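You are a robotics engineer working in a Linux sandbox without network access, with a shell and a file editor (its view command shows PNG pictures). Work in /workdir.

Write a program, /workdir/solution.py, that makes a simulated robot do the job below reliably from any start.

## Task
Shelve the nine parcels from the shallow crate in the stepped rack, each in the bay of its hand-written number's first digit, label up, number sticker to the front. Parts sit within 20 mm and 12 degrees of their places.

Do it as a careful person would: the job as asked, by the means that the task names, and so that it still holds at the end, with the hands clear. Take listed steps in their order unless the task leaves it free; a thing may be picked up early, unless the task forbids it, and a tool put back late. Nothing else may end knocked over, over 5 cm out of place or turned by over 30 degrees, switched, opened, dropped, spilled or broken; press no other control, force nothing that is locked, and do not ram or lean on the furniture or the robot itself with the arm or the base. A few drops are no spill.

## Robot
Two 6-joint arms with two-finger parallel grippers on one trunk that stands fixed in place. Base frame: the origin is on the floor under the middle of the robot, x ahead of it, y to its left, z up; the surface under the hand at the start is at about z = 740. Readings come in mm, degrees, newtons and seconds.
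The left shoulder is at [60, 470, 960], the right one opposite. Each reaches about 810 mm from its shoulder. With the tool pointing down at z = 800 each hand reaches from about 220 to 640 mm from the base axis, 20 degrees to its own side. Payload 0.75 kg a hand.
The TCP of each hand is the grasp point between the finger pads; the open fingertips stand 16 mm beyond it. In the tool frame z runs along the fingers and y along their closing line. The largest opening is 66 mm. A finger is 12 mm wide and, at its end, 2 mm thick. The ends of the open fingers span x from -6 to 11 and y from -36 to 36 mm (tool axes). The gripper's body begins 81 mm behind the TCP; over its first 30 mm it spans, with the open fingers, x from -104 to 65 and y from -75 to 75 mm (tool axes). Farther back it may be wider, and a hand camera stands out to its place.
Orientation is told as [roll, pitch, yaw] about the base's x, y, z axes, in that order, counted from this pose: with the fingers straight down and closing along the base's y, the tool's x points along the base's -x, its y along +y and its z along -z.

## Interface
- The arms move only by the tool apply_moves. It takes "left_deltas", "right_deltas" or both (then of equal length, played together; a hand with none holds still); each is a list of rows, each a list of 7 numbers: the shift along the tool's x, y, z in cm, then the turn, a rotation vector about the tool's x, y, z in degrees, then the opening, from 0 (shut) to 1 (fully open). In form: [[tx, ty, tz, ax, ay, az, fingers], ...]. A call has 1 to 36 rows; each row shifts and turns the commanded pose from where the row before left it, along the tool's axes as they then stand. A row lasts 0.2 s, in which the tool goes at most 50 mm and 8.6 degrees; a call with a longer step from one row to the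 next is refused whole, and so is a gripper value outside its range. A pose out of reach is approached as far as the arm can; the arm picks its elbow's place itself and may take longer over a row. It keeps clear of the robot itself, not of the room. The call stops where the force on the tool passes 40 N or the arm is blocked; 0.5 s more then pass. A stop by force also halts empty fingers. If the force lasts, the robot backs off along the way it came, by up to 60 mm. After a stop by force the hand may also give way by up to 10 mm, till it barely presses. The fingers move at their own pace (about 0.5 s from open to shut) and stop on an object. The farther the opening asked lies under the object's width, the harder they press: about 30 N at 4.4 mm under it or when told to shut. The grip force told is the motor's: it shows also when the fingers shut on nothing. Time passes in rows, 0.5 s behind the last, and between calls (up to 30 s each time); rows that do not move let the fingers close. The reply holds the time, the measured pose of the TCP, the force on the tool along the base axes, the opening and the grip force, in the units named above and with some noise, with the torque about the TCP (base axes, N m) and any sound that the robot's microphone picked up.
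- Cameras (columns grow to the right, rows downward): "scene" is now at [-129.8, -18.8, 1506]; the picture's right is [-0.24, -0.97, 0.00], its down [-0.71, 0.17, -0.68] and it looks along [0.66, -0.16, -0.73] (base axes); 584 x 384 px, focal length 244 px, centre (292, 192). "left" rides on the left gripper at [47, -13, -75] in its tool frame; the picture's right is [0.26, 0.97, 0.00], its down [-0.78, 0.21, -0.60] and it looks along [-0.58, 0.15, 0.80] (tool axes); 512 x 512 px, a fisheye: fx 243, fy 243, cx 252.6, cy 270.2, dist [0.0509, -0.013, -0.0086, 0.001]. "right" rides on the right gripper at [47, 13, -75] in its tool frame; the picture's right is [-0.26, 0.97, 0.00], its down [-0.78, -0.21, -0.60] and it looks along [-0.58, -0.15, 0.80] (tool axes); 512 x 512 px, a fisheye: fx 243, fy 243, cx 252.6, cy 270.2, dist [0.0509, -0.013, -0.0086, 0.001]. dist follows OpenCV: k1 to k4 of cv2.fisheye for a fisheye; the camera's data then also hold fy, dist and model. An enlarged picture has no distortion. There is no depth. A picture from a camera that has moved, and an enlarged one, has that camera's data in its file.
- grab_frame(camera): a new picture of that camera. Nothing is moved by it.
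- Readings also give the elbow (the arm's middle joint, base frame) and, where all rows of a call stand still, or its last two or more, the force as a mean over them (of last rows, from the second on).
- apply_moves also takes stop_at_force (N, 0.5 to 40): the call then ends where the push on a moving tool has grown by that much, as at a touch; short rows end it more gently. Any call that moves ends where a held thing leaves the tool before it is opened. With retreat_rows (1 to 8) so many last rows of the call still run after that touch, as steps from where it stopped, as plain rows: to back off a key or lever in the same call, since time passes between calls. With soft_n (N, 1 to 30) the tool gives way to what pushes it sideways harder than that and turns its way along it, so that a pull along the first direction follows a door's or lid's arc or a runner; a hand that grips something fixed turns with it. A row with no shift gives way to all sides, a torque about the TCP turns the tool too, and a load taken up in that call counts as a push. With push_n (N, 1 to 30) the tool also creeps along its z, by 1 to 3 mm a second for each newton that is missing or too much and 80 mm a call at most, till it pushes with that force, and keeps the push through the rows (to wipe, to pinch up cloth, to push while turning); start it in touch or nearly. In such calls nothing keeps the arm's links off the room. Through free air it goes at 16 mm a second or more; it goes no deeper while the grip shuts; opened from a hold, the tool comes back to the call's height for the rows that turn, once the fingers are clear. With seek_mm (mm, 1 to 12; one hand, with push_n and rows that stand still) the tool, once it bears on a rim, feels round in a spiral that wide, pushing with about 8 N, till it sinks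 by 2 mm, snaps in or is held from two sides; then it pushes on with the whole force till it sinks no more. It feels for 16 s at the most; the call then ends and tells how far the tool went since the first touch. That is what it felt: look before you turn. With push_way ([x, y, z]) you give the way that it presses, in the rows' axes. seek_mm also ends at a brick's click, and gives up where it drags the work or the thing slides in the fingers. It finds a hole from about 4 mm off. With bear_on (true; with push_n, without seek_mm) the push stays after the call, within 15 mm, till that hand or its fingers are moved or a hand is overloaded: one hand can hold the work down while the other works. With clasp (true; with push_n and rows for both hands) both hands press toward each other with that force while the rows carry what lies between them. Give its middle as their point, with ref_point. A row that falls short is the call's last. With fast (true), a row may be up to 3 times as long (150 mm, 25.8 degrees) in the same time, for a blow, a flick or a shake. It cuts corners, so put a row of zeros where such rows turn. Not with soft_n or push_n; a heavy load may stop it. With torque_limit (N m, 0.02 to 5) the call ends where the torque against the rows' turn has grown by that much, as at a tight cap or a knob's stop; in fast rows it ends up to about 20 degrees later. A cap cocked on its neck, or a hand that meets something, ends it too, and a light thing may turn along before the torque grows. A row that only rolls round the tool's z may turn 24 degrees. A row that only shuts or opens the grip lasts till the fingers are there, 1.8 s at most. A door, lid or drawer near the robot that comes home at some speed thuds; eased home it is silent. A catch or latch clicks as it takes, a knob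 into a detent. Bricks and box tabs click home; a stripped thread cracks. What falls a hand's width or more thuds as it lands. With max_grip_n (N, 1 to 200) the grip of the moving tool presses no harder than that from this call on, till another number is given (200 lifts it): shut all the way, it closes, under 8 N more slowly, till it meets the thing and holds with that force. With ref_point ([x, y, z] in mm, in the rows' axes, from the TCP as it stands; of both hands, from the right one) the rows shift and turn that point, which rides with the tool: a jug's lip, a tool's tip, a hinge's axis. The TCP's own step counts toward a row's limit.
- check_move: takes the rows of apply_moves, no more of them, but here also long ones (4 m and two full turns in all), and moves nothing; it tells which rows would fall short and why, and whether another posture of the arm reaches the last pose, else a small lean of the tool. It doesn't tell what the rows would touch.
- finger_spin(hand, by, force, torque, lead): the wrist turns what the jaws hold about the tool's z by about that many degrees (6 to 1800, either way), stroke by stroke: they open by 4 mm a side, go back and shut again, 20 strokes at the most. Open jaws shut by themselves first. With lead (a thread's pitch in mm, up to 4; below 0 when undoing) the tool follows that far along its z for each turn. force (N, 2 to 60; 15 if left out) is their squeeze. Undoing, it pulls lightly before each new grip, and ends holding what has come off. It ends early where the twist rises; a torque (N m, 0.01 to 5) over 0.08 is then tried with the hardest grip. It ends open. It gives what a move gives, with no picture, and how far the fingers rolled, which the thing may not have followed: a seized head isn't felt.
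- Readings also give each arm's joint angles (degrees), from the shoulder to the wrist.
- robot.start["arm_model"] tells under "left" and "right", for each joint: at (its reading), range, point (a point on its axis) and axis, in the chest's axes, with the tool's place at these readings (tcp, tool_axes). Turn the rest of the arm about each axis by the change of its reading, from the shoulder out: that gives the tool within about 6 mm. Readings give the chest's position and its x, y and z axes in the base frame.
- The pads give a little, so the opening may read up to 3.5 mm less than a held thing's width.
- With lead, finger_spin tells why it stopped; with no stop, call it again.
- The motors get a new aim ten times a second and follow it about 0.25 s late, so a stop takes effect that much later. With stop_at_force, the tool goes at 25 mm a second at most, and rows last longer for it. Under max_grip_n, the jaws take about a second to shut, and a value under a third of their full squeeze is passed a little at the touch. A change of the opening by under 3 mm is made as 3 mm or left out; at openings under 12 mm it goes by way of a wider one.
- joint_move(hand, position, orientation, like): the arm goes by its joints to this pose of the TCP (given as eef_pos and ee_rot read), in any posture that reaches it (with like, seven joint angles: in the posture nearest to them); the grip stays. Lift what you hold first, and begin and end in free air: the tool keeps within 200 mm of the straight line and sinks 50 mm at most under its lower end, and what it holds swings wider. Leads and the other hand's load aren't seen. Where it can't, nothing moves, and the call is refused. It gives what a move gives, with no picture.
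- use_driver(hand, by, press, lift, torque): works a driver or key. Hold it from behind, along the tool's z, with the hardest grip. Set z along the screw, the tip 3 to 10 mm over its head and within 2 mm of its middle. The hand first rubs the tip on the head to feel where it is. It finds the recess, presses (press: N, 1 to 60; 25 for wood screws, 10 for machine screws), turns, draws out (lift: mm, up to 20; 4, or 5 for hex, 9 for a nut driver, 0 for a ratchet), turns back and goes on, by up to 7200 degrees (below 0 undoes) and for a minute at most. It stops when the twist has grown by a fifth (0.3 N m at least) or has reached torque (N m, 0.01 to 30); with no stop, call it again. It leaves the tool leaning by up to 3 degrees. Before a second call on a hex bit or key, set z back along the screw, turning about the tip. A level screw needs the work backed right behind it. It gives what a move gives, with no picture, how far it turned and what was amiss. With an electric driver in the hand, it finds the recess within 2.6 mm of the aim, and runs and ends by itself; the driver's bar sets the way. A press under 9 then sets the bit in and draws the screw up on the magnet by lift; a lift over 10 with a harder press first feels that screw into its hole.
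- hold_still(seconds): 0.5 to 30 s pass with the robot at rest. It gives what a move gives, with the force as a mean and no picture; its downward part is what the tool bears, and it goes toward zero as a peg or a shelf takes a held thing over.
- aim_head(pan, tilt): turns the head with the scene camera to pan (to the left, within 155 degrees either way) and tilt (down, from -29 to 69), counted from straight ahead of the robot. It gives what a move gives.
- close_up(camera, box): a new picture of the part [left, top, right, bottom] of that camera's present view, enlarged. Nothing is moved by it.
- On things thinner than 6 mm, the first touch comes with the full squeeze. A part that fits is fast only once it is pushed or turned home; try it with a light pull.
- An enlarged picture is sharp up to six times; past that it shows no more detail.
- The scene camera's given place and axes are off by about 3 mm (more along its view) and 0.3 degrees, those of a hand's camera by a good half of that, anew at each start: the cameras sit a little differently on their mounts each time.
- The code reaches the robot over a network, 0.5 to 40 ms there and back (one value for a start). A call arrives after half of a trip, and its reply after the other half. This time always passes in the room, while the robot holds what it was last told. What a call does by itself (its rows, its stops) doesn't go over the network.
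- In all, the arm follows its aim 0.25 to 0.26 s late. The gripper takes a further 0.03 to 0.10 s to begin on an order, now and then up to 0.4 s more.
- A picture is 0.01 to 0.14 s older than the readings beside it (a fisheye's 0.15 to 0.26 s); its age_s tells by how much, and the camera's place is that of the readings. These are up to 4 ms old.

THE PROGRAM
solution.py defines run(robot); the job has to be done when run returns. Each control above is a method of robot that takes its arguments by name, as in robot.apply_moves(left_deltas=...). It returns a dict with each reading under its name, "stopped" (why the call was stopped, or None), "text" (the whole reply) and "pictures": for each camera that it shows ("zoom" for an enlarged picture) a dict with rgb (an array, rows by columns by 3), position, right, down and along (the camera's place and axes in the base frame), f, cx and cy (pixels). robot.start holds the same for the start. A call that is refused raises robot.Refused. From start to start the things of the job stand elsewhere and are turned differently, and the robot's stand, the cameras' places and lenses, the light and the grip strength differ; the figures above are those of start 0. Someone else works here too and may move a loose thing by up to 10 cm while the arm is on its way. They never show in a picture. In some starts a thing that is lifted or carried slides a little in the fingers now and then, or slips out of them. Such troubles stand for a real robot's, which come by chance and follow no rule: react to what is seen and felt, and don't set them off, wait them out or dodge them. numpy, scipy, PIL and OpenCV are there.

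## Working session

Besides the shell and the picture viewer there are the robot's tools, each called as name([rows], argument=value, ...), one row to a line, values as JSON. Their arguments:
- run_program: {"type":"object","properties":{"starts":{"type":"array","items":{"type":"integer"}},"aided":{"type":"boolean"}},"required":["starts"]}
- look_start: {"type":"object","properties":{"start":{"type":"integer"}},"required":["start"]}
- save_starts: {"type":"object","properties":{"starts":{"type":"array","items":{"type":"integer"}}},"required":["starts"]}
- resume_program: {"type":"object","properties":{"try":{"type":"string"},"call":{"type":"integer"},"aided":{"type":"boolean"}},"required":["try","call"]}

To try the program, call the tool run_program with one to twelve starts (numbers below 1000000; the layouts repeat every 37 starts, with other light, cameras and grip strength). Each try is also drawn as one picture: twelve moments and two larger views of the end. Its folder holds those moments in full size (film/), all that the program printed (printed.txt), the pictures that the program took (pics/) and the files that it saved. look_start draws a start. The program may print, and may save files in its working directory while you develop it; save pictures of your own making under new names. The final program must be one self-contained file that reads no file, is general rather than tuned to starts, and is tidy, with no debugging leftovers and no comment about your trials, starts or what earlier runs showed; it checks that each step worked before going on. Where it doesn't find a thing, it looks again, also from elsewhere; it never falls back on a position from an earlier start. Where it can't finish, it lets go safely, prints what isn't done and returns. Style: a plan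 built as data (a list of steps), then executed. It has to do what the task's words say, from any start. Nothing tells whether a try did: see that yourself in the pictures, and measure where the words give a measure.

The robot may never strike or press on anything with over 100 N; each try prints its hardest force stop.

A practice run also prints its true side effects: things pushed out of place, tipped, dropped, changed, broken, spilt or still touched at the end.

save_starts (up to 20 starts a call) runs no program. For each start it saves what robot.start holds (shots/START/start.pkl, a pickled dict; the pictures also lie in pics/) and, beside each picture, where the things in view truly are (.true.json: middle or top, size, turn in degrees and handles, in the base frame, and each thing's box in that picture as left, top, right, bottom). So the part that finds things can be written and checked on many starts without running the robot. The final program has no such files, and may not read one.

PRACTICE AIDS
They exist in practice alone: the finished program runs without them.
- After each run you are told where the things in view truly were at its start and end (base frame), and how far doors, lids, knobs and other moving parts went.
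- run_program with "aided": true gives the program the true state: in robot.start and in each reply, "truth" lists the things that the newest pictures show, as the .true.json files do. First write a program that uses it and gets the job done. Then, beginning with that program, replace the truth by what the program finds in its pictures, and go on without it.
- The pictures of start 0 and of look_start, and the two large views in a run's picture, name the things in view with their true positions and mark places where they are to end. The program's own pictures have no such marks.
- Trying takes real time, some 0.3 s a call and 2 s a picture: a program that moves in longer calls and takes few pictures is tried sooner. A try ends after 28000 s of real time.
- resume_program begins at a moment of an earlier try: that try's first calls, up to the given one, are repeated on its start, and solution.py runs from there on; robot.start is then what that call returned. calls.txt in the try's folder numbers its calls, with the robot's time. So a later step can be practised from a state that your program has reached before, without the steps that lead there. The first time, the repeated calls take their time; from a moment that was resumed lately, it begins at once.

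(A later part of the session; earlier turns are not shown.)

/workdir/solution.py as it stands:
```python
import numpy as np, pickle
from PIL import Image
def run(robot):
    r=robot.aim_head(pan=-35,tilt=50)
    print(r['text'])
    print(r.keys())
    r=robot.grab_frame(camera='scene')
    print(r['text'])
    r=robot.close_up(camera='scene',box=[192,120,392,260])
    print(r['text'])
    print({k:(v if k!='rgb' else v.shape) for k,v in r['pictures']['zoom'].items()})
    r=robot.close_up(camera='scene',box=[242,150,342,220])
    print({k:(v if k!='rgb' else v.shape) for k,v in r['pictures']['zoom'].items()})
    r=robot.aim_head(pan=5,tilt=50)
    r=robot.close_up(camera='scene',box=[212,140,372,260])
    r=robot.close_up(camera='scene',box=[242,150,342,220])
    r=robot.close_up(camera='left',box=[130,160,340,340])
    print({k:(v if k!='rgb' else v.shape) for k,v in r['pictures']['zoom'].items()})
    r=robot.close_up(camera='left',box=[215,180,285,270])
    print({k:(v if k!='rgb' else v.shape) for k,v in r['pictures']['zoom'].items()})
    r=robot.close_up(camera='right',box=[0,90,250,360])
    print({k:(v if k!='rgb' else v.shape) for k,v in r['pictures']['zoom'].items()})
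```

View /workdir/runs/004_start0/film.png

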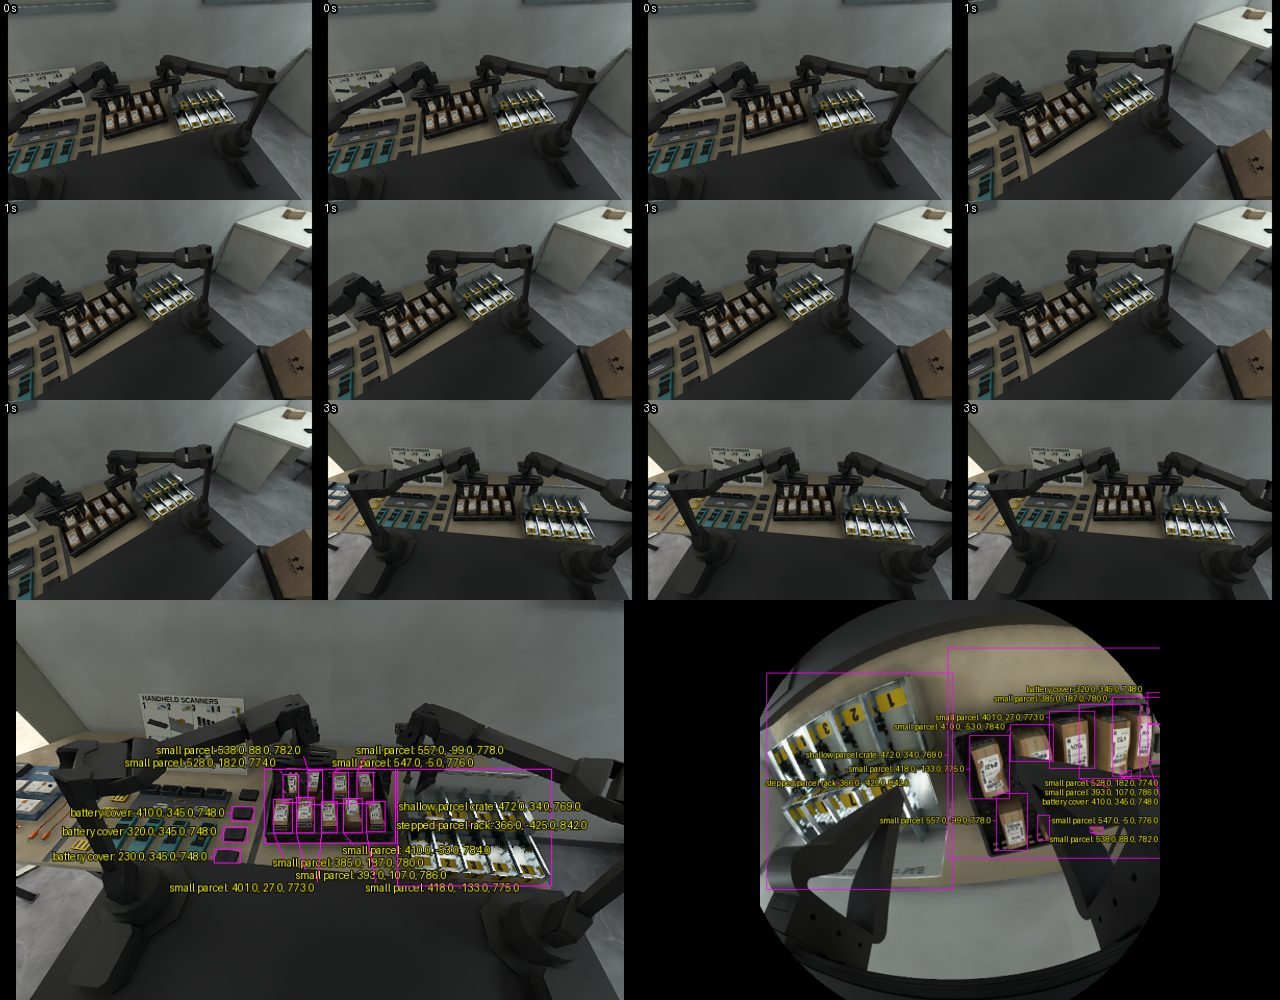

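View /workdir/runs/004_start0/pics/003_zoom.png

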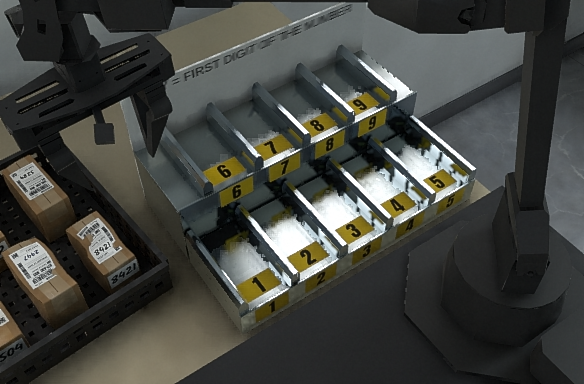

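View /workdir/runs/004_start0/pics/004_zoom.png

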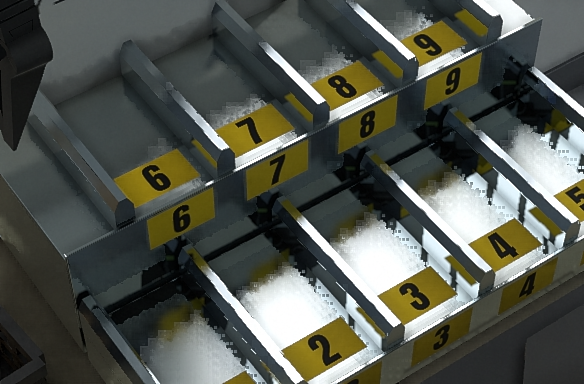

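View /workdir/runs/004_start0/pics/007_zoom.png

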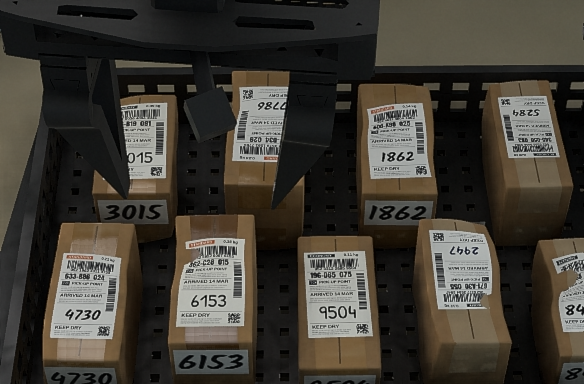

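View /workdir/runs/004_start0/pics/008_zoom.png

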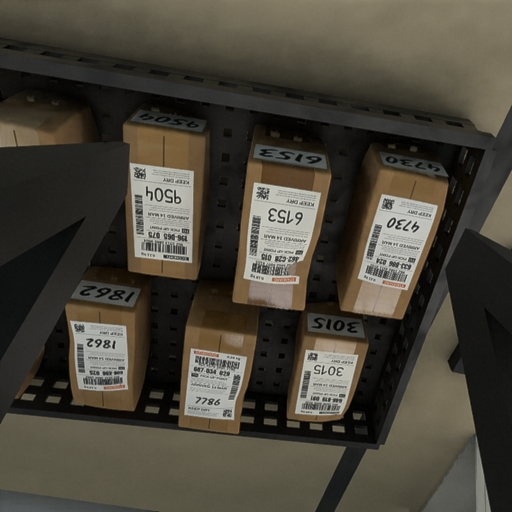

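View /workdir/runs/004_start0/pics/009_zoom.png

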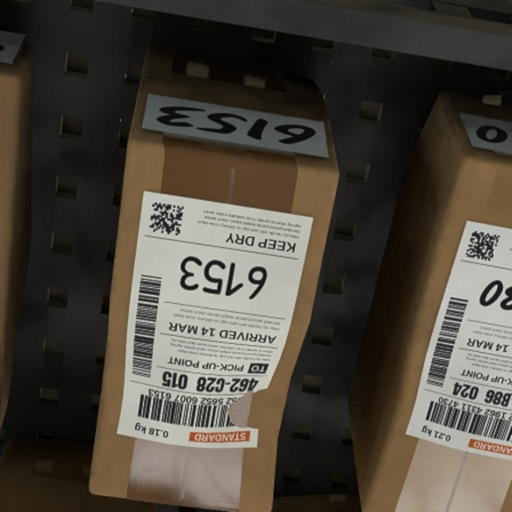

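View /workdir/runs/004_start0/pics/010_zoom.png

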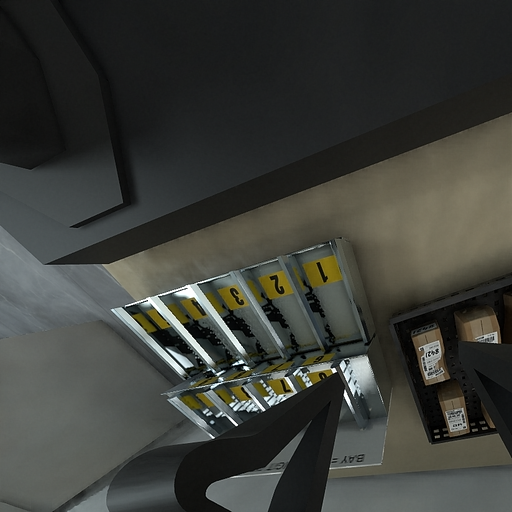

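```bash
cd /workdir; python3 -c "
import json,pickle,glob,numpy as np
for s in range(37):
    T={}
    for cam in ['scene','left','right']:
        for x in json.load(open(f'shots/{s}/pics/000_{cam}.true.json'))['things']:
            T[(x['name'],tuple(x['centre']))]=x
    t=list(T.values())
    c=[x for x in t if 'crate' in x['name']][0]
    a=np.radians(c['yaw']+90); R=np.array([[np.cos(a),np.sin(a)],[-np.sin(a),np.cos(a)]])
    out=[]
    for x in t:
        if x['name']=='small parcel':
            p=R@(np.array(x['centre'][:2])-c['centre'][:2])
            out.append((int(x['size'][2]),int(round(p[0])),int(round(p[1])),int((x['yaw']-c['yaw']+90)%360-90)))
    out.sort(key=lambda o:(o[1]>0,o[2]))
    print(s,out)
"
python3 -c "
from PIL import Image
W=Image.new('RGB',(584*3,384*3))
for i,s in enumerate([2,3,5,6,18,23,29,31,33]):
    W.paste(Image.open(f'shots/{s}/pics/000_scene.png'),((i%3)*584,(i//3)*384))
W.save('pics/m1.png')"
```

```text
0 [(59, -71, -160, 1), (77, -71, -80, 181), (55, -71, 0, 0), (81, -71, 81, 0), (69, -71, 161, -2), (65, 71, -141, 181), (61, 71, -47, -2), (73, 71, 47, 178), (57, 71, 141, 0)]
1 [(59, -73, -161, 1), (77, -72, -80, 181), (55, -71, 0, 0), (81, -71, 82, 0), (69, -70, 162, -2), (65, 70, -142, 181), (61, 70, -47, -2), (73, 71, 47, 178), (57, 71, 141, 0)]
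2 [(59, -71, -160, 1), (77, -71, -80, 181), (55, -71, 0, 0), (81, -70, 81, 0), (69, -70, 161, -2), (65, 71, -141, 181), (61, 71, -47, -2), (73, 71, 47, 178), (57, 71, 141, 0)]
3 [(59, -71, -161, 1), (77, -71, -81, 181), (55, -71, 1, 0), (81, -71, 81, 0), (69, -71, 162, -2), (65, 71, -141, 181), (61, 71, -47, -2), (73, 71, 48, 178), (57, 71, 142, 0)]
4 [(59, -71, -160, 1), (77, -72, -80, 181), (55, -71, 1, 0), (81, -71, 81, 0), (69, -71, 162, -2), (65, 70, -141, 181), (61, 71, -47, -2), (73, 71, 47, 178), (57, 71, 141, 0)]
5 [(59, -72, -160, 1), (77, -72, -79, 181), (55, -71, 1, 0), (81, -71, 81, 0), (69, -70, 162, -2), (65, 69, -141, 181), (61, 71, -47, -2), (73, 71, 47, 178), (57, 72, 140, 0)]
6 [(59, -72, -161, 1), (77, -71, -81, 181), (55, -71, 0, 0), (81, -71, 81, 0), (69, -71, 161, -2), (65, 70, -142, 181), (61, 71, -48, -2), (73, 71, 47, 178), (57, 71, 141, 0)]
7 [(59, -70, -162, 2), (77, -70, -81, 182), (55, -71, -1, 0), (81, -72, 80, 0), (69, -72, 160, -1), (65, 73, -140, 182), (61, 71, -46, -1), (73, 71, 48, 179), (57, 70, 142, 0)]
8 [(59, -70, -162, 2), (77, -71, -82, 182), (55, -71, 0, 0), (81, -71, 80, 0), (69, -72, 160, -1), (65, 72, -141, 182), (61, 71, -47, -1), (73, 70, 47, 179), (57, 70, 141, 0)]
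9 [(59, -72, -161, 1), (77, -72, -80, 181), (55, -71, 0, 0), (81, -70, 81, 0), (69, -70, 161, -2), (65, 69, -142, 181), (61, 71, -48, -2), (73, 71, 46, 178), (57, 72, 140, 0)]
10 [(59, -72, -161, 1), (77, -71, -80, 181), (55, -71, 1, 0), (81, -70, 81, 0), (69, -70, 161, -2), (65, 71, -141, 181), (61, 71, -47, -2), (73, 71, 47, 178), (57, 72, 140, 0)]
11 [(59, -71, -161, 1), (77, -71, -81, 181), (55, -71, 0, 0), (81, -70, 81, 0), (69, -70, 161, -2), (65, 71, -141, 181), (61, 71, -47, -2), (73, 71, 47, 178), (57, 71, 140, 0)]
12 [(59, -72, -161, 1), (77, -72, -81, 181), (55, -71, 0, 0), (81, -71, 80, 0), (69, -71, 161, -2), (65, 70, -142, 181), (61, 71, -48, -2), (73, 71, 46, 178), (57, 71, 140, 0)]
13 [(59, -70, -161, 2), (77, -70, -81, 182), (55, -70, 0, 0), (81, -71, 80, 0), (69, -71, 160, -1), (65, 72, -140, 182), (61, 71, -47, -1), (73, 71, 48, 179), (57, 71, 141, 0)]
14 [(59, -70, -162, 2), (77, -70, -81, 182), (55, -71, 0, 0), (81, -71, 81, 0), (69, -71, 161, -1), (65, 72, -142, 182), (61, 72, -48, -1), (73, 71, 47, 179), (57, 71, 141, 0)]
15 [(59, -72, -161, 1), (77, -72, -81, 181), (55, -71, 0, 0), (81, -71, 80, 0), (69, -71, 161, -2), (65, 71, -142, 181), (61, 70, -48, -2), (73, 71, 46, 178), (57, 71, 141, 0)]
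16 [(59, -72, -161, 1), (77, -71, -80, 181), (55, -71, 1, 0), (81, -71, 82, 0), (69, -70, 162, -2), (65, 70, -142, 181), (61, 71, -48, -2), (73, 71, 47, 178), (57, 72, 141, 0)]
17 [(59, -72, -160, 1), (77, -71, -80, 181), (55, -71, 1, 0), (81, -71, 81, 0), (69, -70, 162, -2), (65, 71, -141, 181), (61, 71, -47, -2), (73, 72, 47, 178), (57, 72, 141, 0)]
18 [(59, -69, -162, 2), (77, -70, -81, 182), (55, -71, -1, 0), (81, -71, 80, 0), (69, -72, 160, -1), (65, 72, -141, 182), (61, 72, -47, -1), (73, 71, 47, 179), (57, 71, 141, 0)]
19 [(59, -72, -161, 1), (77, -71, -80, 181), (55, -70, 0, 0), (81, -70, 81, 0), (69, -70, 161, -2), (65, 71, -142, 181), (61, 72, -48, -2), (73, 72, 46, 178), (57, 72, 140, 0)]
20 [(59, -70, -162, 2), (77, -71, -81, 182), (55, -71, 0, 0), (81, -72, 81, 0), (69, -72, 161, -1), (65, 72, -141, 182), (61, 71, -46, -1), (73, 71, 48, 179), (57, 71, 141, 0)]
21 [(59, -70, -161, 2), (77, -70, -81, 182), (55, -71, 0, 0), (81, -72, 80, 0), (69, -72, 160, -1), (65, 72, -140, 182), (61, 71, -46, -1), (73, 70, 48, 179), (57, 70, 142, 0)]
22 [(59, -73, -160, 1), (77, -72, -80, 181), (55, -71, 0, 0), (81, -71, 81, 0), (69, -70, 162, -2), (65, 69, -141, 181), (61, 70, -47, -2), (73, 71, 46, 178), (57, 73, 140, 0)]
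23 [(59, -71, -161, 2), (77, -71, -81, 182), (55, -71, -1, 0), (81, -71, 80, 0), (69, -71, 161, -1), (65, 71, -141, 182), (61, 71, -47, -1), (73, 70, 47, 179), (57, 71, 140, 0)]
24 [(59, -69, -161, 2), (77, -70, -82, 182), (55, -71, -1, 0), (81, -72, 80, 0), (69, -72, 161, -1), (65, 72, -140, 182), (61, 71, -47, -1), (73, 71, 47, 179), (57, 70, 141, 0)]
25 [(59, -71, -161, 1), (77, -71, -81, 181), (55, -71, 0, 0), (81, -71, 81, 0), (69, -70, 162, -2), (65, 71, -141, 181), (61, 71, -47, -2), (73, 71, 47, 178), (57, 72, 141, 0)]
26 [(59, -71, -161, 1), (77, -71, -80, 181), (55, -71, 0, 0), (81, -70, 80, 0), (69, -70, 161, -2), (65, 71, -142, 181), (61, 71, -47, -2), (73, 71, 47, 178), (57, 72, 140, 0)]
27 [(59, -71, -161, 2), (77, -71, -81, 182), (55, -71, 0, 0), (81, -71, 80, 0), (69, -71, 161, -1), (65, 71, -141, 182), (61, 71, -47, -1), (73, 71, 47, 179), (57, 71, 141, 0)]
28 [(59, -72, -160, 1), (77, -72, -80, 181), (55, -71, 0, 0), (81, -71, 81, 0), (69, -71, 162, -2), (65, 70, -142, 181), (61, 71, -47, -2), (73, 71, 47, 178), (57, 72, 141, 0)]
29 [(59, -72, -161, 1), (77, -72, -81, 181), (55, -72, 0, 0), (81, -71, 81, 0), (69, -71, 162, -2), (65, 71, -141, 181), (61, 70, -47, -2), (73, 71, 47, 178), (57, 71, 141, 0)]
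30 [(59, -71, -162, 2), (77, -71, -81, 182), (55, -71, 0, 0), (81, -72, 80, 0), (69, -72, 160, -1), (65, 72, -141, 182), (61, 71, -47, -1), (73, 71, 46, 179), (57, 70, 141, 0)]
31 [(59, -69, -161, 2), (77, -70, -80, 182), (55, -70, 0, 0), (81, -71, 80, 0), (69, -71, 161, -1), (65, 72, -140, 182), (61, 71, -46, -1), (73, 71, 47, 179), (57, 70, 142, 0)]
32 [(59, -70, -162, 2), (77, -71, -82, 182), (55, -71, 0, 0), (81, -72, 80, 0), (69, -73, 161, -1), (65, 72, -141, 182), (61, 71, -47, -1), (73, 70, 47, 179), (57, 70, 142, 0)]
33 [(59, -71, -161, 1), (77, -71, -81, 181), (55, -71, 0, 0), (81, -70, 81, 0), (69, -70, 162, -2), (65, 71, -141, 181), (61, 71, -48, -2), (73, 72, 47, 178), (57, 72, 141, 0)]
34 [(59, -72, -162, 1), (77, -71, -81, 181), (55, -71, 0, 0), (81, -71, 80, 0), (69, -70, 161, -2), (65, 70, -142, 181), (61, 71, -48, -2), (73, 71, 46, 178), (57, 72, 140, 0)]
35 [(59, -71, -160, 1), (77, -71, -80, 181), (55, -70, 0, 0), (81, -70, 80, 0), (69, -69, 162, -2), (65, 71, -141, 181), (61, 71, -47, -2), (73, 72, 46, 178), (57, 72, 140, 0)]
36 [(59, -72, -161, 1), (77, -72, -80, 181), (55, -72, 0, 0), (81, -71, 81, 0), (69, -71, 162, -2), (65, 70, -142, 181), (61, 70, -47, -2), (73, 71, 47, 178), (57, 71, 141, 0)]
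```

View /workdir/pics/m1.png

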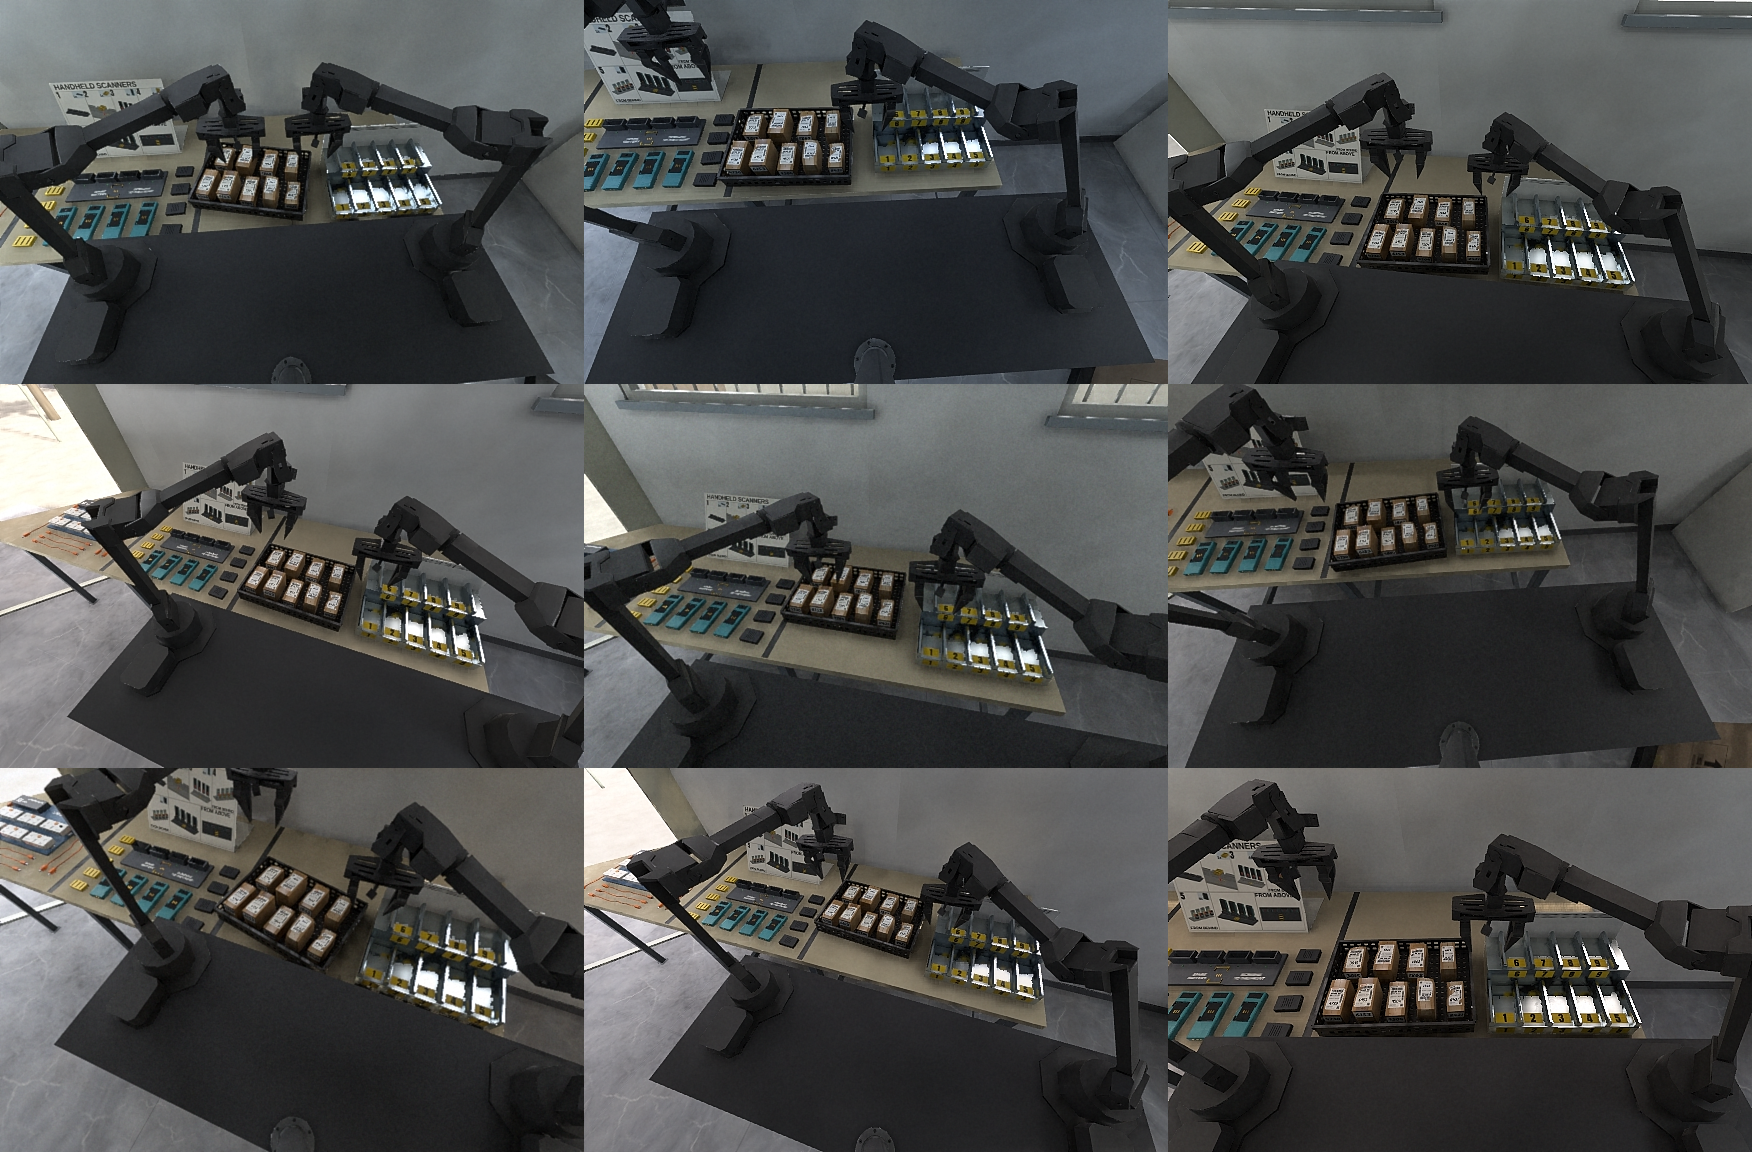

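```bash
mkdir -p /workdir/dev; cd /workdir; cat > dev/kit.py <<'EOF'
import numpy as np, cv2, json, pickle, glob, os
from PIL import Image
from scipy.spatial.transform import Rotation as Rot
def loadpic(path):
    path=path.replace('.png','').replace('.json','')
    d=json.load(open(path+'.json'))
    for k in ('position','right','down','along','dist'):
        if k in d: d[k]=np.array(d[k],float)
    d['rgb']=np.array(Image.open(path+'.png').convert('RGB'))
    return d
def camR(p): return np.stack([p['right'],p['down'],p['along']],1)
def proj(p,X):
    X=np.asarray(X,float); c=(X-p['position'])@camR(p)
    if p.get('model')=='fisheye':
        r=np.hypot(c[...,0],c[...,1]); th=np.arctan2(r,c[...,2]); k=p['dist']
        td=th*(1+k[0]*th**2+k[1]*th**4+k[2]*th**6+k[3]*th**8)
        s=td/np.maximum(r,1e-9)
        return np.stack([p['f']*c[...,0]*s+p['cx'],p['fy']*c[...,1]*s+p['cy']],-1)
    return np.stack([p['f']*c[...,0]/c[...,2]+p['cx'],p['f']*c[...,1]/c[...,2]+p['cy']],-1)
def ray(p,uv):
    uv=np.asarray(uv,float); x=(uv[...,0]-p['cx'])/p['f']; y=(uv[...,1]-p['cy'])/p.get('fy',p['f'])
    if p.get('model')=='fisheye':
        td=np.hypot(x,y); th=td.copy(); k=p['dist']
        for _ in range(12): th=td/(1+k[0]*th**2+k[1]*th**4+k[2]*th**6+k[3]*th**8)
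        s=np.sin(th)/np.maximum(td,1e-9); c=np.stack([x*s,y*s,np.cos(th)],-1)
    else:
        c=np.stack([x,y,np.ones_like(x)],-1); c/=np.linalg.norm(c,axis=-1,keepdims=True)
    return c@camR(p).T
def onz(p,uv,z):
    d=ray(p,uv); t=(z-p['position'][2])/d[...,2]; return p['position']+d*t[...,None]
def corners(t):
    a=np.radians(t['yaw']); R=np.array([[np.cos(a),-np.sin(a),0],[np.sin(a),np.cos(a),0],[0,0,1]])
    s=np.array(t['size'])/2
    return np.array([[i,j,k] for k in (-1,1) for i,j in ((-1,-1),(1,-1),(1,1),(-1,1))])*s@R.T+t['centre']
E=[(0,1),(1,2),(2,3),(3,0),(4,5),(5,6),(6,7),(7,4),(0,4),(1,5),(2,6),(3,7)]
def line(img,p,a,b,col,sc=1):
    P=proj(p,np.linspace(a,b,12))*sc
    cv2.polylines(img,[np.round((P-.5)*16).astype(np.int32)],False,col,1,cv2.LINE_AA,4)
def overlay(p,things,sc=1,edges=E):
    img=cv2.resize(p['rgb'],None,fx=sc,fy=sc,interpolation=cv2.INTER_CUBIC)
    for t in things:
        C=corners(t)
        for i,j in edges: line(img,p,C[i],C[j],(0,255,0),sc)
    return img
def truth(s):
    T={}
    for cam in ['scene','left','right']:
        for x in json.load(open(f'/workdir/shots/{s%37}/pics/000_{cam}.true.json'))['things']:
            T[(x['name'],tuple(x['centre']))]=x
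    return list(T.values())
def save(img,name): Image.fromarray(np.ascontiguousarray(img)).save('/workdir/pics/'+name)
def grid(ims,n):
    h=max(i.shape[0] for i in ims); w=max(i.shape[1] for i in ims)
    G=np.zeros((h*((len(ims)+n-1)//n),w*n,3),np.uint8)
    for k,i in enumerate(ims):
        if i.ndim==2: i=np.dstack([i]*3)
        G[k//n*h:k//n*h+i.shape[0],k%n*w:k%n*w+i.shape[1]]=i
    return G
EOF
cd dev; python3 -c "
from kit import *
T=[t for t in truth(0) if 'battery' not in t['name']]
ims=[overlay(loadpic('../runs/004_start0/pics/'+n),T) for n in ['003_zoom','007_zoom','008_zoom','010_zoom']]
save(grid(ims,2),'m1.png')"
```

```text
(no output)
```

View /workdir/pics/m1.png

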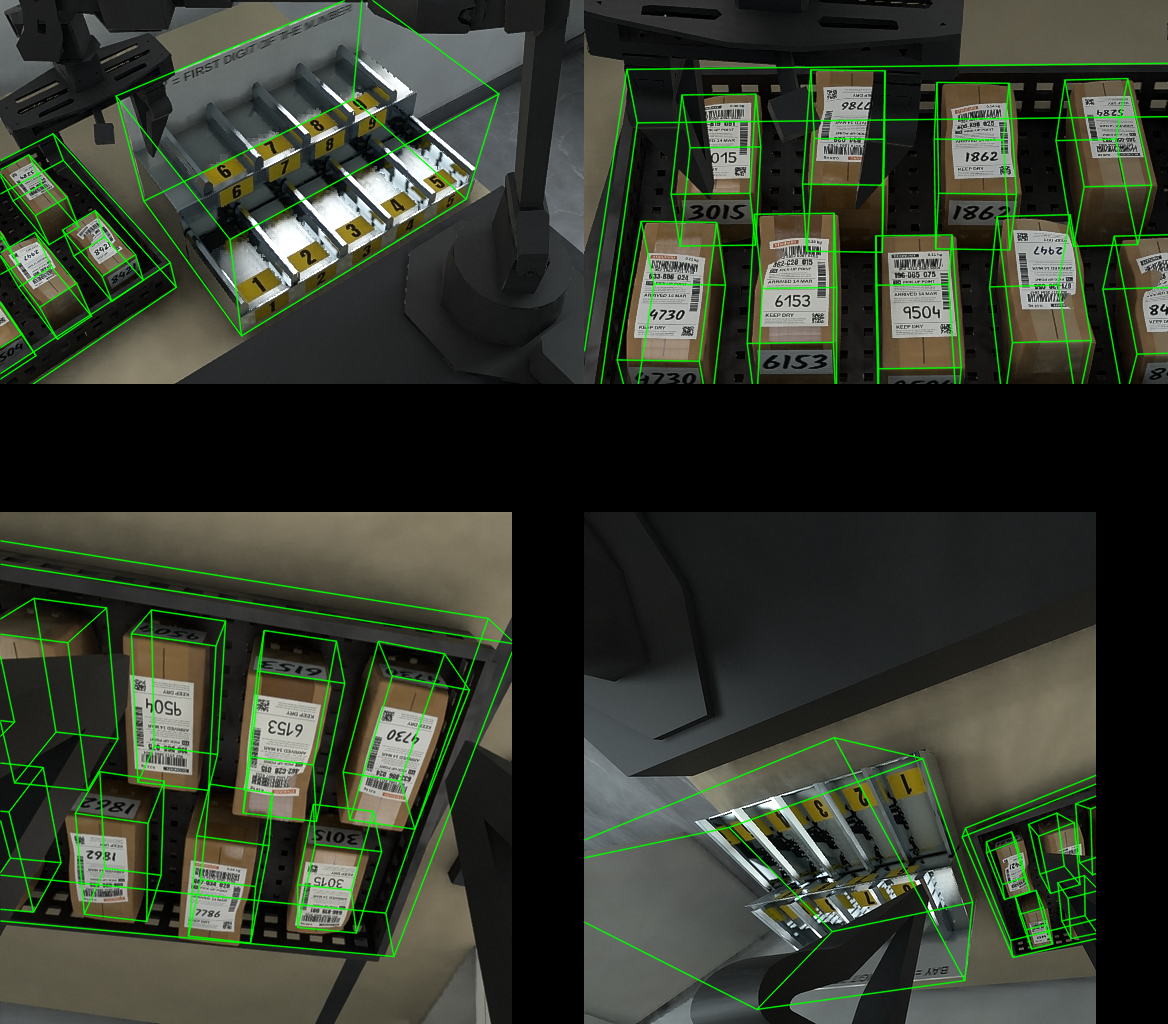

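```bash
cd /workdir; cat > dev/mv.py <<'EOF'
import numpy as np, pickle
from scipy.spatial.transform import Rotation as Rot
R0=np.diag([-1.,1.,-1.])
def rpy2R(r): return Rot.from_euler('xyz',r,degrees=True).as_matrix()@R0
def R2rpy(R): return Rot.from_matrix(R@R0).as_euler('xyz',degrees=True)
class Arm:
    def __init__(s,robot,side):
        s.robot=robot; s.side=side; s.r=robot.start; s.p,s.R=s.meas(); s.g=1.0
    def meas(s): return np.array(s.r[s.side+'_eef_pos']),rpy2R(s.r[s.side+'_ee_rot'])
    def rows(s,p,R,step=30,astep=7):
        p=np.array(p,float); w=Rot.from_matrix(s.R.T@R).as_rotvec()
        n=int(max(1,np.ceil(np.linalg.norm(p-s.p)/step),np.ceil(np.degrees(np.linalg.norm(w))/astep)))
        rows=[]; Rc=s.R
        for i in range(n):
            rows.append(list(Rc.T@(p-s.p)/n/10)+list(np.degrees(w)/n)+[s.g]); Rc=Rc@Rot.from_rotvec(w/n).as_matrix()
        return rows
    def go(s,p,rpy,hold=0,step=30,**k):
        R=rpy2R(rpy); rows=s.rows(p,R,step)+[[0]*6+[s.g]]*hold
        for i in range(0,len(rows),36):
            s.r=s.robot.apply_moves(**{s.side+'_deltas':rows[i:i+36]},**k)
        s.p=np.array(p,float); s.R=R
        s.rep('go')
        return s.r
    def rep(s,t):
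        r=s.r; d=s.side
        print(t,r['clock'],'cmd',s.p.round(1),R2rpy(s.R).round(1),'got',r[d+'_eef_pos'],r[d+'_ee_rot'],'F',r[d+'_force'],'q',r[d+'_joint angles'],r[d+'_finger_gap'],r[d+'_grip_force'],r['stopped'],list(r.get('pictures',{})))
EOF
cat dev/mv.py > solution.py; cat >> solution.py <<'EOF'
def run(robot):
    A=Arm(robot,'right'); L=Arm(robot,'left')
    L.go([300,400,1080],[0,0,0])
    print(L.r['text'])
    A.go(A.p,[0,0,0]); A.go(A.p,[0,0,0]); A.go(A.p,[0,0,0],hold=3)
    for p,o in [([300,-300,1050],[0,0,0]),([300,-425,1050],[0,0,0]),([300,-550,1050],[0,0,0]),([420,-500,1050],[0,0,0]),([420,-350,1050],[0,0,0]),([300,-350,950],[0,0,0]),([300,-425,920],[0,0,0]),([330,-425,1000],[0,0,60]),([330,-425,1000],[0,0,-60])]:
        A.go(p,o,hold=2)
        r=robot.grab_frame(camera='right')
        r=robot.close_up(camera='right',box=[130,80,380,330])
    A.go([400,-100,1100],[0,0,0]); A.go([400,-100,1100],[0,0,0],hold=3)
    r=robot.aim_head(pan=-40,tilt=48)
    robot.grab_frame(camera='scene')
    for b in ([217,140,367,240],[222,170,320,234],[272,170,370,234],[222,135,320,199],[272,135,370,199]):
        robot.close_up(camera='scene',box=b)
    rows=A.rows([400,300,850],rpy2R([0,0,0]),step=1000)
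    r=robot.check_move(right_deltas=rows); print(r.keys(),r['text'])
EOF
```

```text
(no output)
```

run_program(starts=[0])

```text
start 0: the program ran to its end; ended at 32 s after 41 calls; force stops 0; side effects: none; picture: runs/005_start0/film.png
truly, at the start (base frame, mm): small parcel middle [547.0, -5.0, 776.0], turned -86.0 degrees; small parcel middle [410.0, -53.0, 784.0], turned 97.0 degrees; small parcel middle [528.0, 182.0, 774.0], turned -84.0 degrees; small parcel middle [385.0, 187.0, 780.0], turned -86.0 degrees; small parcel middle [557.0, -99.0, 778.0], turned 97.0 degrees; small parcel middle [393.0, 107.0, 786.0], turned -84.0 degrees; small parcel middle [538.0, 88.0, 782.0], turned 94.0 degrees; small parcel middle [418.0, -133.0, 775.0], turned -83.0 degrees; small parcel middle [401.0, 27.0, 773.0], turned -84.0 degrees; stepped parcel rack middle [366.0, -425.0, 842.0], turned -90.0 degrees; shallow parcel crate middle [472.0, 34.0, 769.0], turned -84.0 degrees; battery cover middle [320.0, 345.0, 748.0], turned 3.0 degrees; battery cover middle [230.0, 345.0, 748.0], turned -3.0 degrees; battery cover middle [410.0, 345.0, 748.0], turned 1.0 degrees
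truly, at the end (base frame, mm): small parcel middle [547.0, -5.0, 776.0], turned -86.0 degrees; small parcel middle [410.0, -53.0, 784.0], turned 97.0 degrees; small parcel middle [528.0, 182.0, 774.0], turned -84.0 degrees; small parcel middle [385.0, 187.0, 780.0], turned -86.0 degrees; small parcel middle [557.0, -99.0, 778.0], turned 97.0 degrees; small parcel middle [393.0, 107.0, 786.0], turned -84.0 degrees; small parcel middle [538.0, 88.0, 782.0], turned 94.0 degrees; small parcel middle [418.0, -133.0, 775.0], turned -83.0 degrees; small parcel middle [401.0, 27.0, 773.0], turned -84.0 degrees; battery cover middle [320.0, 345.0, 748.0], turned 3.0 degrees; handheld scanner middle [281.0, 450.0, 751.0], turned -93.0 degrees; battery cover middle [230.0, 345.0, 748.0], turned -3.0 degrees; battery cover middle [410.0, 345.0, 748.0], turned 1.0 degrees; handheld scanner middle [281.0, 548.0, 751.0], turned -89.0 degrees; shallow parcel crate middle [472.0, 34.0, 769.0], turned -84.0 degrees; battery cover middle [500.0, 345.0, 748.0], turned -1.0 degrees
 -0.2] F [5.1, 5.0, 2.7] q [50.9, 10.2, 0.0, 83.5, 0.0, 86.7, 51.0] 65.9 0.0 None []
go 4.3 cmd [ 317.8 -153.4 1026.9] [0. 0. 0.] got [318.3, -152.2, 1024.6] [-0.3, 0.3, -0.1] F [4.6, 6.0, 3.1] q [50.9, 10.2, 0.0, 83.7, 0.1, 86.6, 50.9] 65.9 0.0 None []
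go 5.6 cmd [ 317.8 -153.4 1026.9] [0. 0. 0.] got [318.3, -152.2, 1024.6] [-0.3, 0.3, -0.1] F [5.2, 5.2, 2.9] q [50.9, 10.2, 0.0, 83.7, 0.1, 86.6, 50.9] 65.9 0.1 None []
go 7.5 cmd [ 300. -300. 1050.] [0. 0. 0.] got [301.7, -300.1, 1047.1] [0.3, 0.2, 0.0] F [6.4, 4.9, 1.5] q [34.9, -12.0, 0.0, 105.6, 0.4, 86.4, 34.8] 65.9 0.0 None []
go 9.4 cmd [ 300. -425. 1050.] [0. 0. 0.] got [301.8, -425.1, 1045.7] [0.6, 0.3, 0.0] F [6.5, 1.5, 2.1] q [10.0, -21.1, 0.0, 114.1, 0.7, 87.3, 9.9] 65.9 0.1 None []
go 11.4 cmd [ 300. -550. 1050.] [0. 0. 0.] got [296.5, -549.7, 1045.3] [1.2, 0.5, 0.0] F [-4.9, 2.2, -2.5] q [-19.3, -20.0, 0.0, 113.3, 0.9, 87.6, -19.4] 65.9 0.0 None []
go 13.3 cmd [ 420. -500. 1050.] [0. 0. 0.] got [416.1, -500.4, 1048.0] [0.9, 0.3, 0.0] F [-6.6, 0.7, -4.2] q [-5.3, -0.1, 0.0, 92.4, 0.8, 88.1, -5.4] 65.9 0.1 None []
go 15.3 cmd [ 420. -350. 1050.] [0. 0. 0.] got [420.2, -347.6, 1050.8] [0.7, 0.3, 0.1] F [-7.1, -2.2, -3.4] q [18.4, 4.0, 0.0, 86.8, 0.8, 89.2, 18.2] 65.9 0.1 None []
go 17.4 cmd [ 300. -350.  950.] [0. 0. 0.] got [300.1, -347.7, 950.8] [0.4, 0.6, 0.0] F [7.3, 2.5, 0.4] q [26.5, -12.4, 0.0, 125.0, 0.7, 67.9, 26.2] 65.9 0.0 None []
go 18.9 cmd [ 300. -425.  920.] [0. 0. 0.] got [300.8, -423.6, 919.4] [0.6, 0.5, 0.1] F [6.2, 1.7, 0.6] q [10.3, -14.0, 0.0, 133.3, 0.8, 61.2, 9.8] 65.9 0.1 None []
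go 21.7 cmd [ 330. -425. 1000.] [ 0.  0. 60.] got [325.7, -424.9, 997.1] [0.8, -0.4, 60.0] F [-3.6, -0.5, -4.1] q [9.1, -15.2, 0.0, 118.4, 0.8, 77.2, -51.2] 65.9 0.1 None []
go 26.2 cmd [ 330. -425. 1000.] [  0.   0. -60.] got [328.1, -424.5, 998.1] [0.4, 0.7, -59.7] F [1.0, 0.7, 0.6] q [9.0, -15.2, 0.0, 118.1, 0.9, 76.9, 68.5] 65.9 0.0 None []
go 29.3 cmd [ 400. -100. 1100.] [0. 0. 0.] got [398.8, -99.5, 1097.2] [0.1, 0.1, -0.2] F [-6.6, -5.4, -4.3] q [47.6, 41.7, 0.0, 17.8, 0.2, 120.6, 47.8] 65.9 0.1 None []
go 30.6 cmd [ 400. -100. 1100.] [0. 0. 0.] got [398.6, -99.3, 1099.5] [0.3, -0.1, -0.2] F [-4.4, -5.0, -2.9] q [47.6, 42.0, 0.0, 16.7, 0.1, 121.1, 47.8] 65.9 0.0 None []
dict_keys(['stopped', 'text', 'right hand would fall short', 'pictures']) right hand would fall short: row 1 (row 1: the arm is stretched; short by 469.0 mm and 0.0 degrees; no clear posture reaches the last pose from here)
```

```bash
cd /workdir; head -c 2500 runs/005_start0/printed.txt; ls runs/005_start0/pics/*.png | xargs -n1 basename | tr '\n' ' '; cd dev; python3 -c "
from kit import *
fs=sorted(glob.glob('../runs/005_start0/pics/0[0-3]*_zoom.png'))
save(grid([loadpic(f)['rgb'] for f in fs[:9]],3),'m1.png')"
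```

```text
go 2.8 cmd [ 300.  400. 1080.] [0. 0. 0.] got [304.4, 399.4, 1077.9] [-0.4, 0.0, 0.0] F [6.0, -1.9, 3.3] q [15.8, -19.8, 0.0, 107.0, 0.4, 92.8, 15.7] 65.9 0.1 None []
clock: 2.8
left_eef_pos: [304.4, 399.4, 1077.9]
left_ee_rot: [-0.4, 0.0, 0.0]
left_force: [6.0, -1.9, 3.3]
left_moment: [0.03, -0.2, -0.01]
left_finger_gap: 65.9
left_grip_force: 0.1
left_joint angles: [15.8, -19.8, 0.0, 107.0, 0.4, 92.8, 15.7]
left_elbow: [16.0, 482.0, 1261.8]
right_eef_pos: [317.8, -153.4, 1026.9]
right_ee_rot: [-0.7, 0.6, 0.3]
right_force: [0.6, 0.5, 1.0]
right_moment: [-0.04, 0.07, -0.03]
right_finger_gap: 65.9
right_grip_force: 0.1
right_joint angles: [50.9, 10.2, 0.0, 83.2, 0.0, 87.5, 50.6]
right_elbow: [131.0, -382.9, 1244.9]
left joints allow a turn about the tool's z of: [190.0, -160.0]
chest position: [0.1, -0.0, 960.2]
chest axes: [[1.0, 0.0, 0.0], [0.0, 1.0, 0.0], [0.0, 0.0, 1.0]]
head pan, tilt: [-13.7, 47.2]
go 3.6 cmd [ 317.8 -153.4 1026.9] [0. 0. 0.] got [318.6, -152.4, 1025.1] [-0.4, 0.2, -0.2] F [5.1, 5.0, 2.7] q [50.9, 10.2, 0.0, 83.5, 0.0, 86.7, 51.0] 65.9 0.0 None []
go 4.3 cmd [ 317.8 -153.4 1026.9] [0. 0. 0.] got [318.3, -152.2, 1024.6] [-0.3, 0.3, -0.1] F [4.6, 6.0, 3.1] q [50.9, 10.2, 0.0, 83.7, 0.1, 86.6, 50.9] 65.9 0.0 None []
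go 5.6 cmd [ 317.8 -153.4 1026.9] [0. 0. 0.] got [318.3, -152.2, 1024.6] [-0.3, 0.3, -0.1] F [5.2, 5.2, 2.9] q [50.9, 10.2, 0.0, 83.7, 0.1, 86.6, 50.9] 65.9 0.1 None []
go 7.5 cmd [ 300. -300. 1050.] [0. 0. 0.] got [301.7, -300.1, 1047.1] [0.3, 0.2, 0.0] F [6.4, 4.9, 1.5] q [34.9, -12.0, 0.0, 105.6, 0.4, 86.4, 34.8] 65.9 0.0 None []
go 9.4 cmd [ 300. -425. 1050.] [0. 0. 0.] got [301.8, -425.1, 1045.7] [0.6, 0.3, 0.0] F [6.5, 1.5, 2.1] q [10.0, -21.1, 0.0, 114.1, 0.7, 87.3, 9.9] 65.9 0.1 None []
go 11.4 cmd [ 300. -550. 1050.] [0. 0. 0.] got [296.5, -549.7, 1045.3] [1.2, 0.5, 0.0] F [-4.9, 2.2, -2.5] q [-19.3, -20.0, 0.0, 113.3, 0.9, 87.6, -19.4] 65.9 0.0 None []
go 13.3 cmd [ 420. -500. 1050.] [0. 0. 0.] got [416.1, -500.4, 1048.0] [0.9, 0.3, 0.0] F [-6.6, 0.7, -4.2] q [-5.3, -0.1, 0.0, 92.4, 0.8, 88.1, -5.4] 65.9 0.1 None []
go 15.3 cmd [ 420. -350. 1050.] [0. 0. 0.] got [420.2, -347.6, 1050.8] [0.7, 0.3, 0.1] F [-7.1, -2.2, -3.4] q [18.4, 4.0, 0.0, 86.8, 0.8, 89.2, 18.2] 65.9 0.1 None []
go 17.4 cmd [ 300. -350.  950.] [0. 0. 0.] got [300.1, -347.7, 950.8] [0.4, 0.6, 0.0] F [7.3, 2.5, 0.4] q [26.5, -12.4, 0.0, 125.0, 0.7, 67.9, 26.2] 65.9 0.0 None []
go 18.9 cmd [ 300. -425.  920.] [0. 0. 0.] got [300.8, -423.6, 919.4] [0.6,000_left.png 000_right.png 000_scene.png 007_right.png 008_zoom.png 010_right.png 011_zoom.png 014_right.png 015_zoom.png 017_right.png 018_zoom.png 020_right.png 021_zoom.png 024_right.png 025_zoom.png 027_right.png 028_zoom.png 030_right.png 031_zoom.png 034_right.png 035_zoom.png 040_scene.png 041_zoom.png 042_zoom.png 043_zoom.png 044_zoom.png 045_zoom.png 
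```

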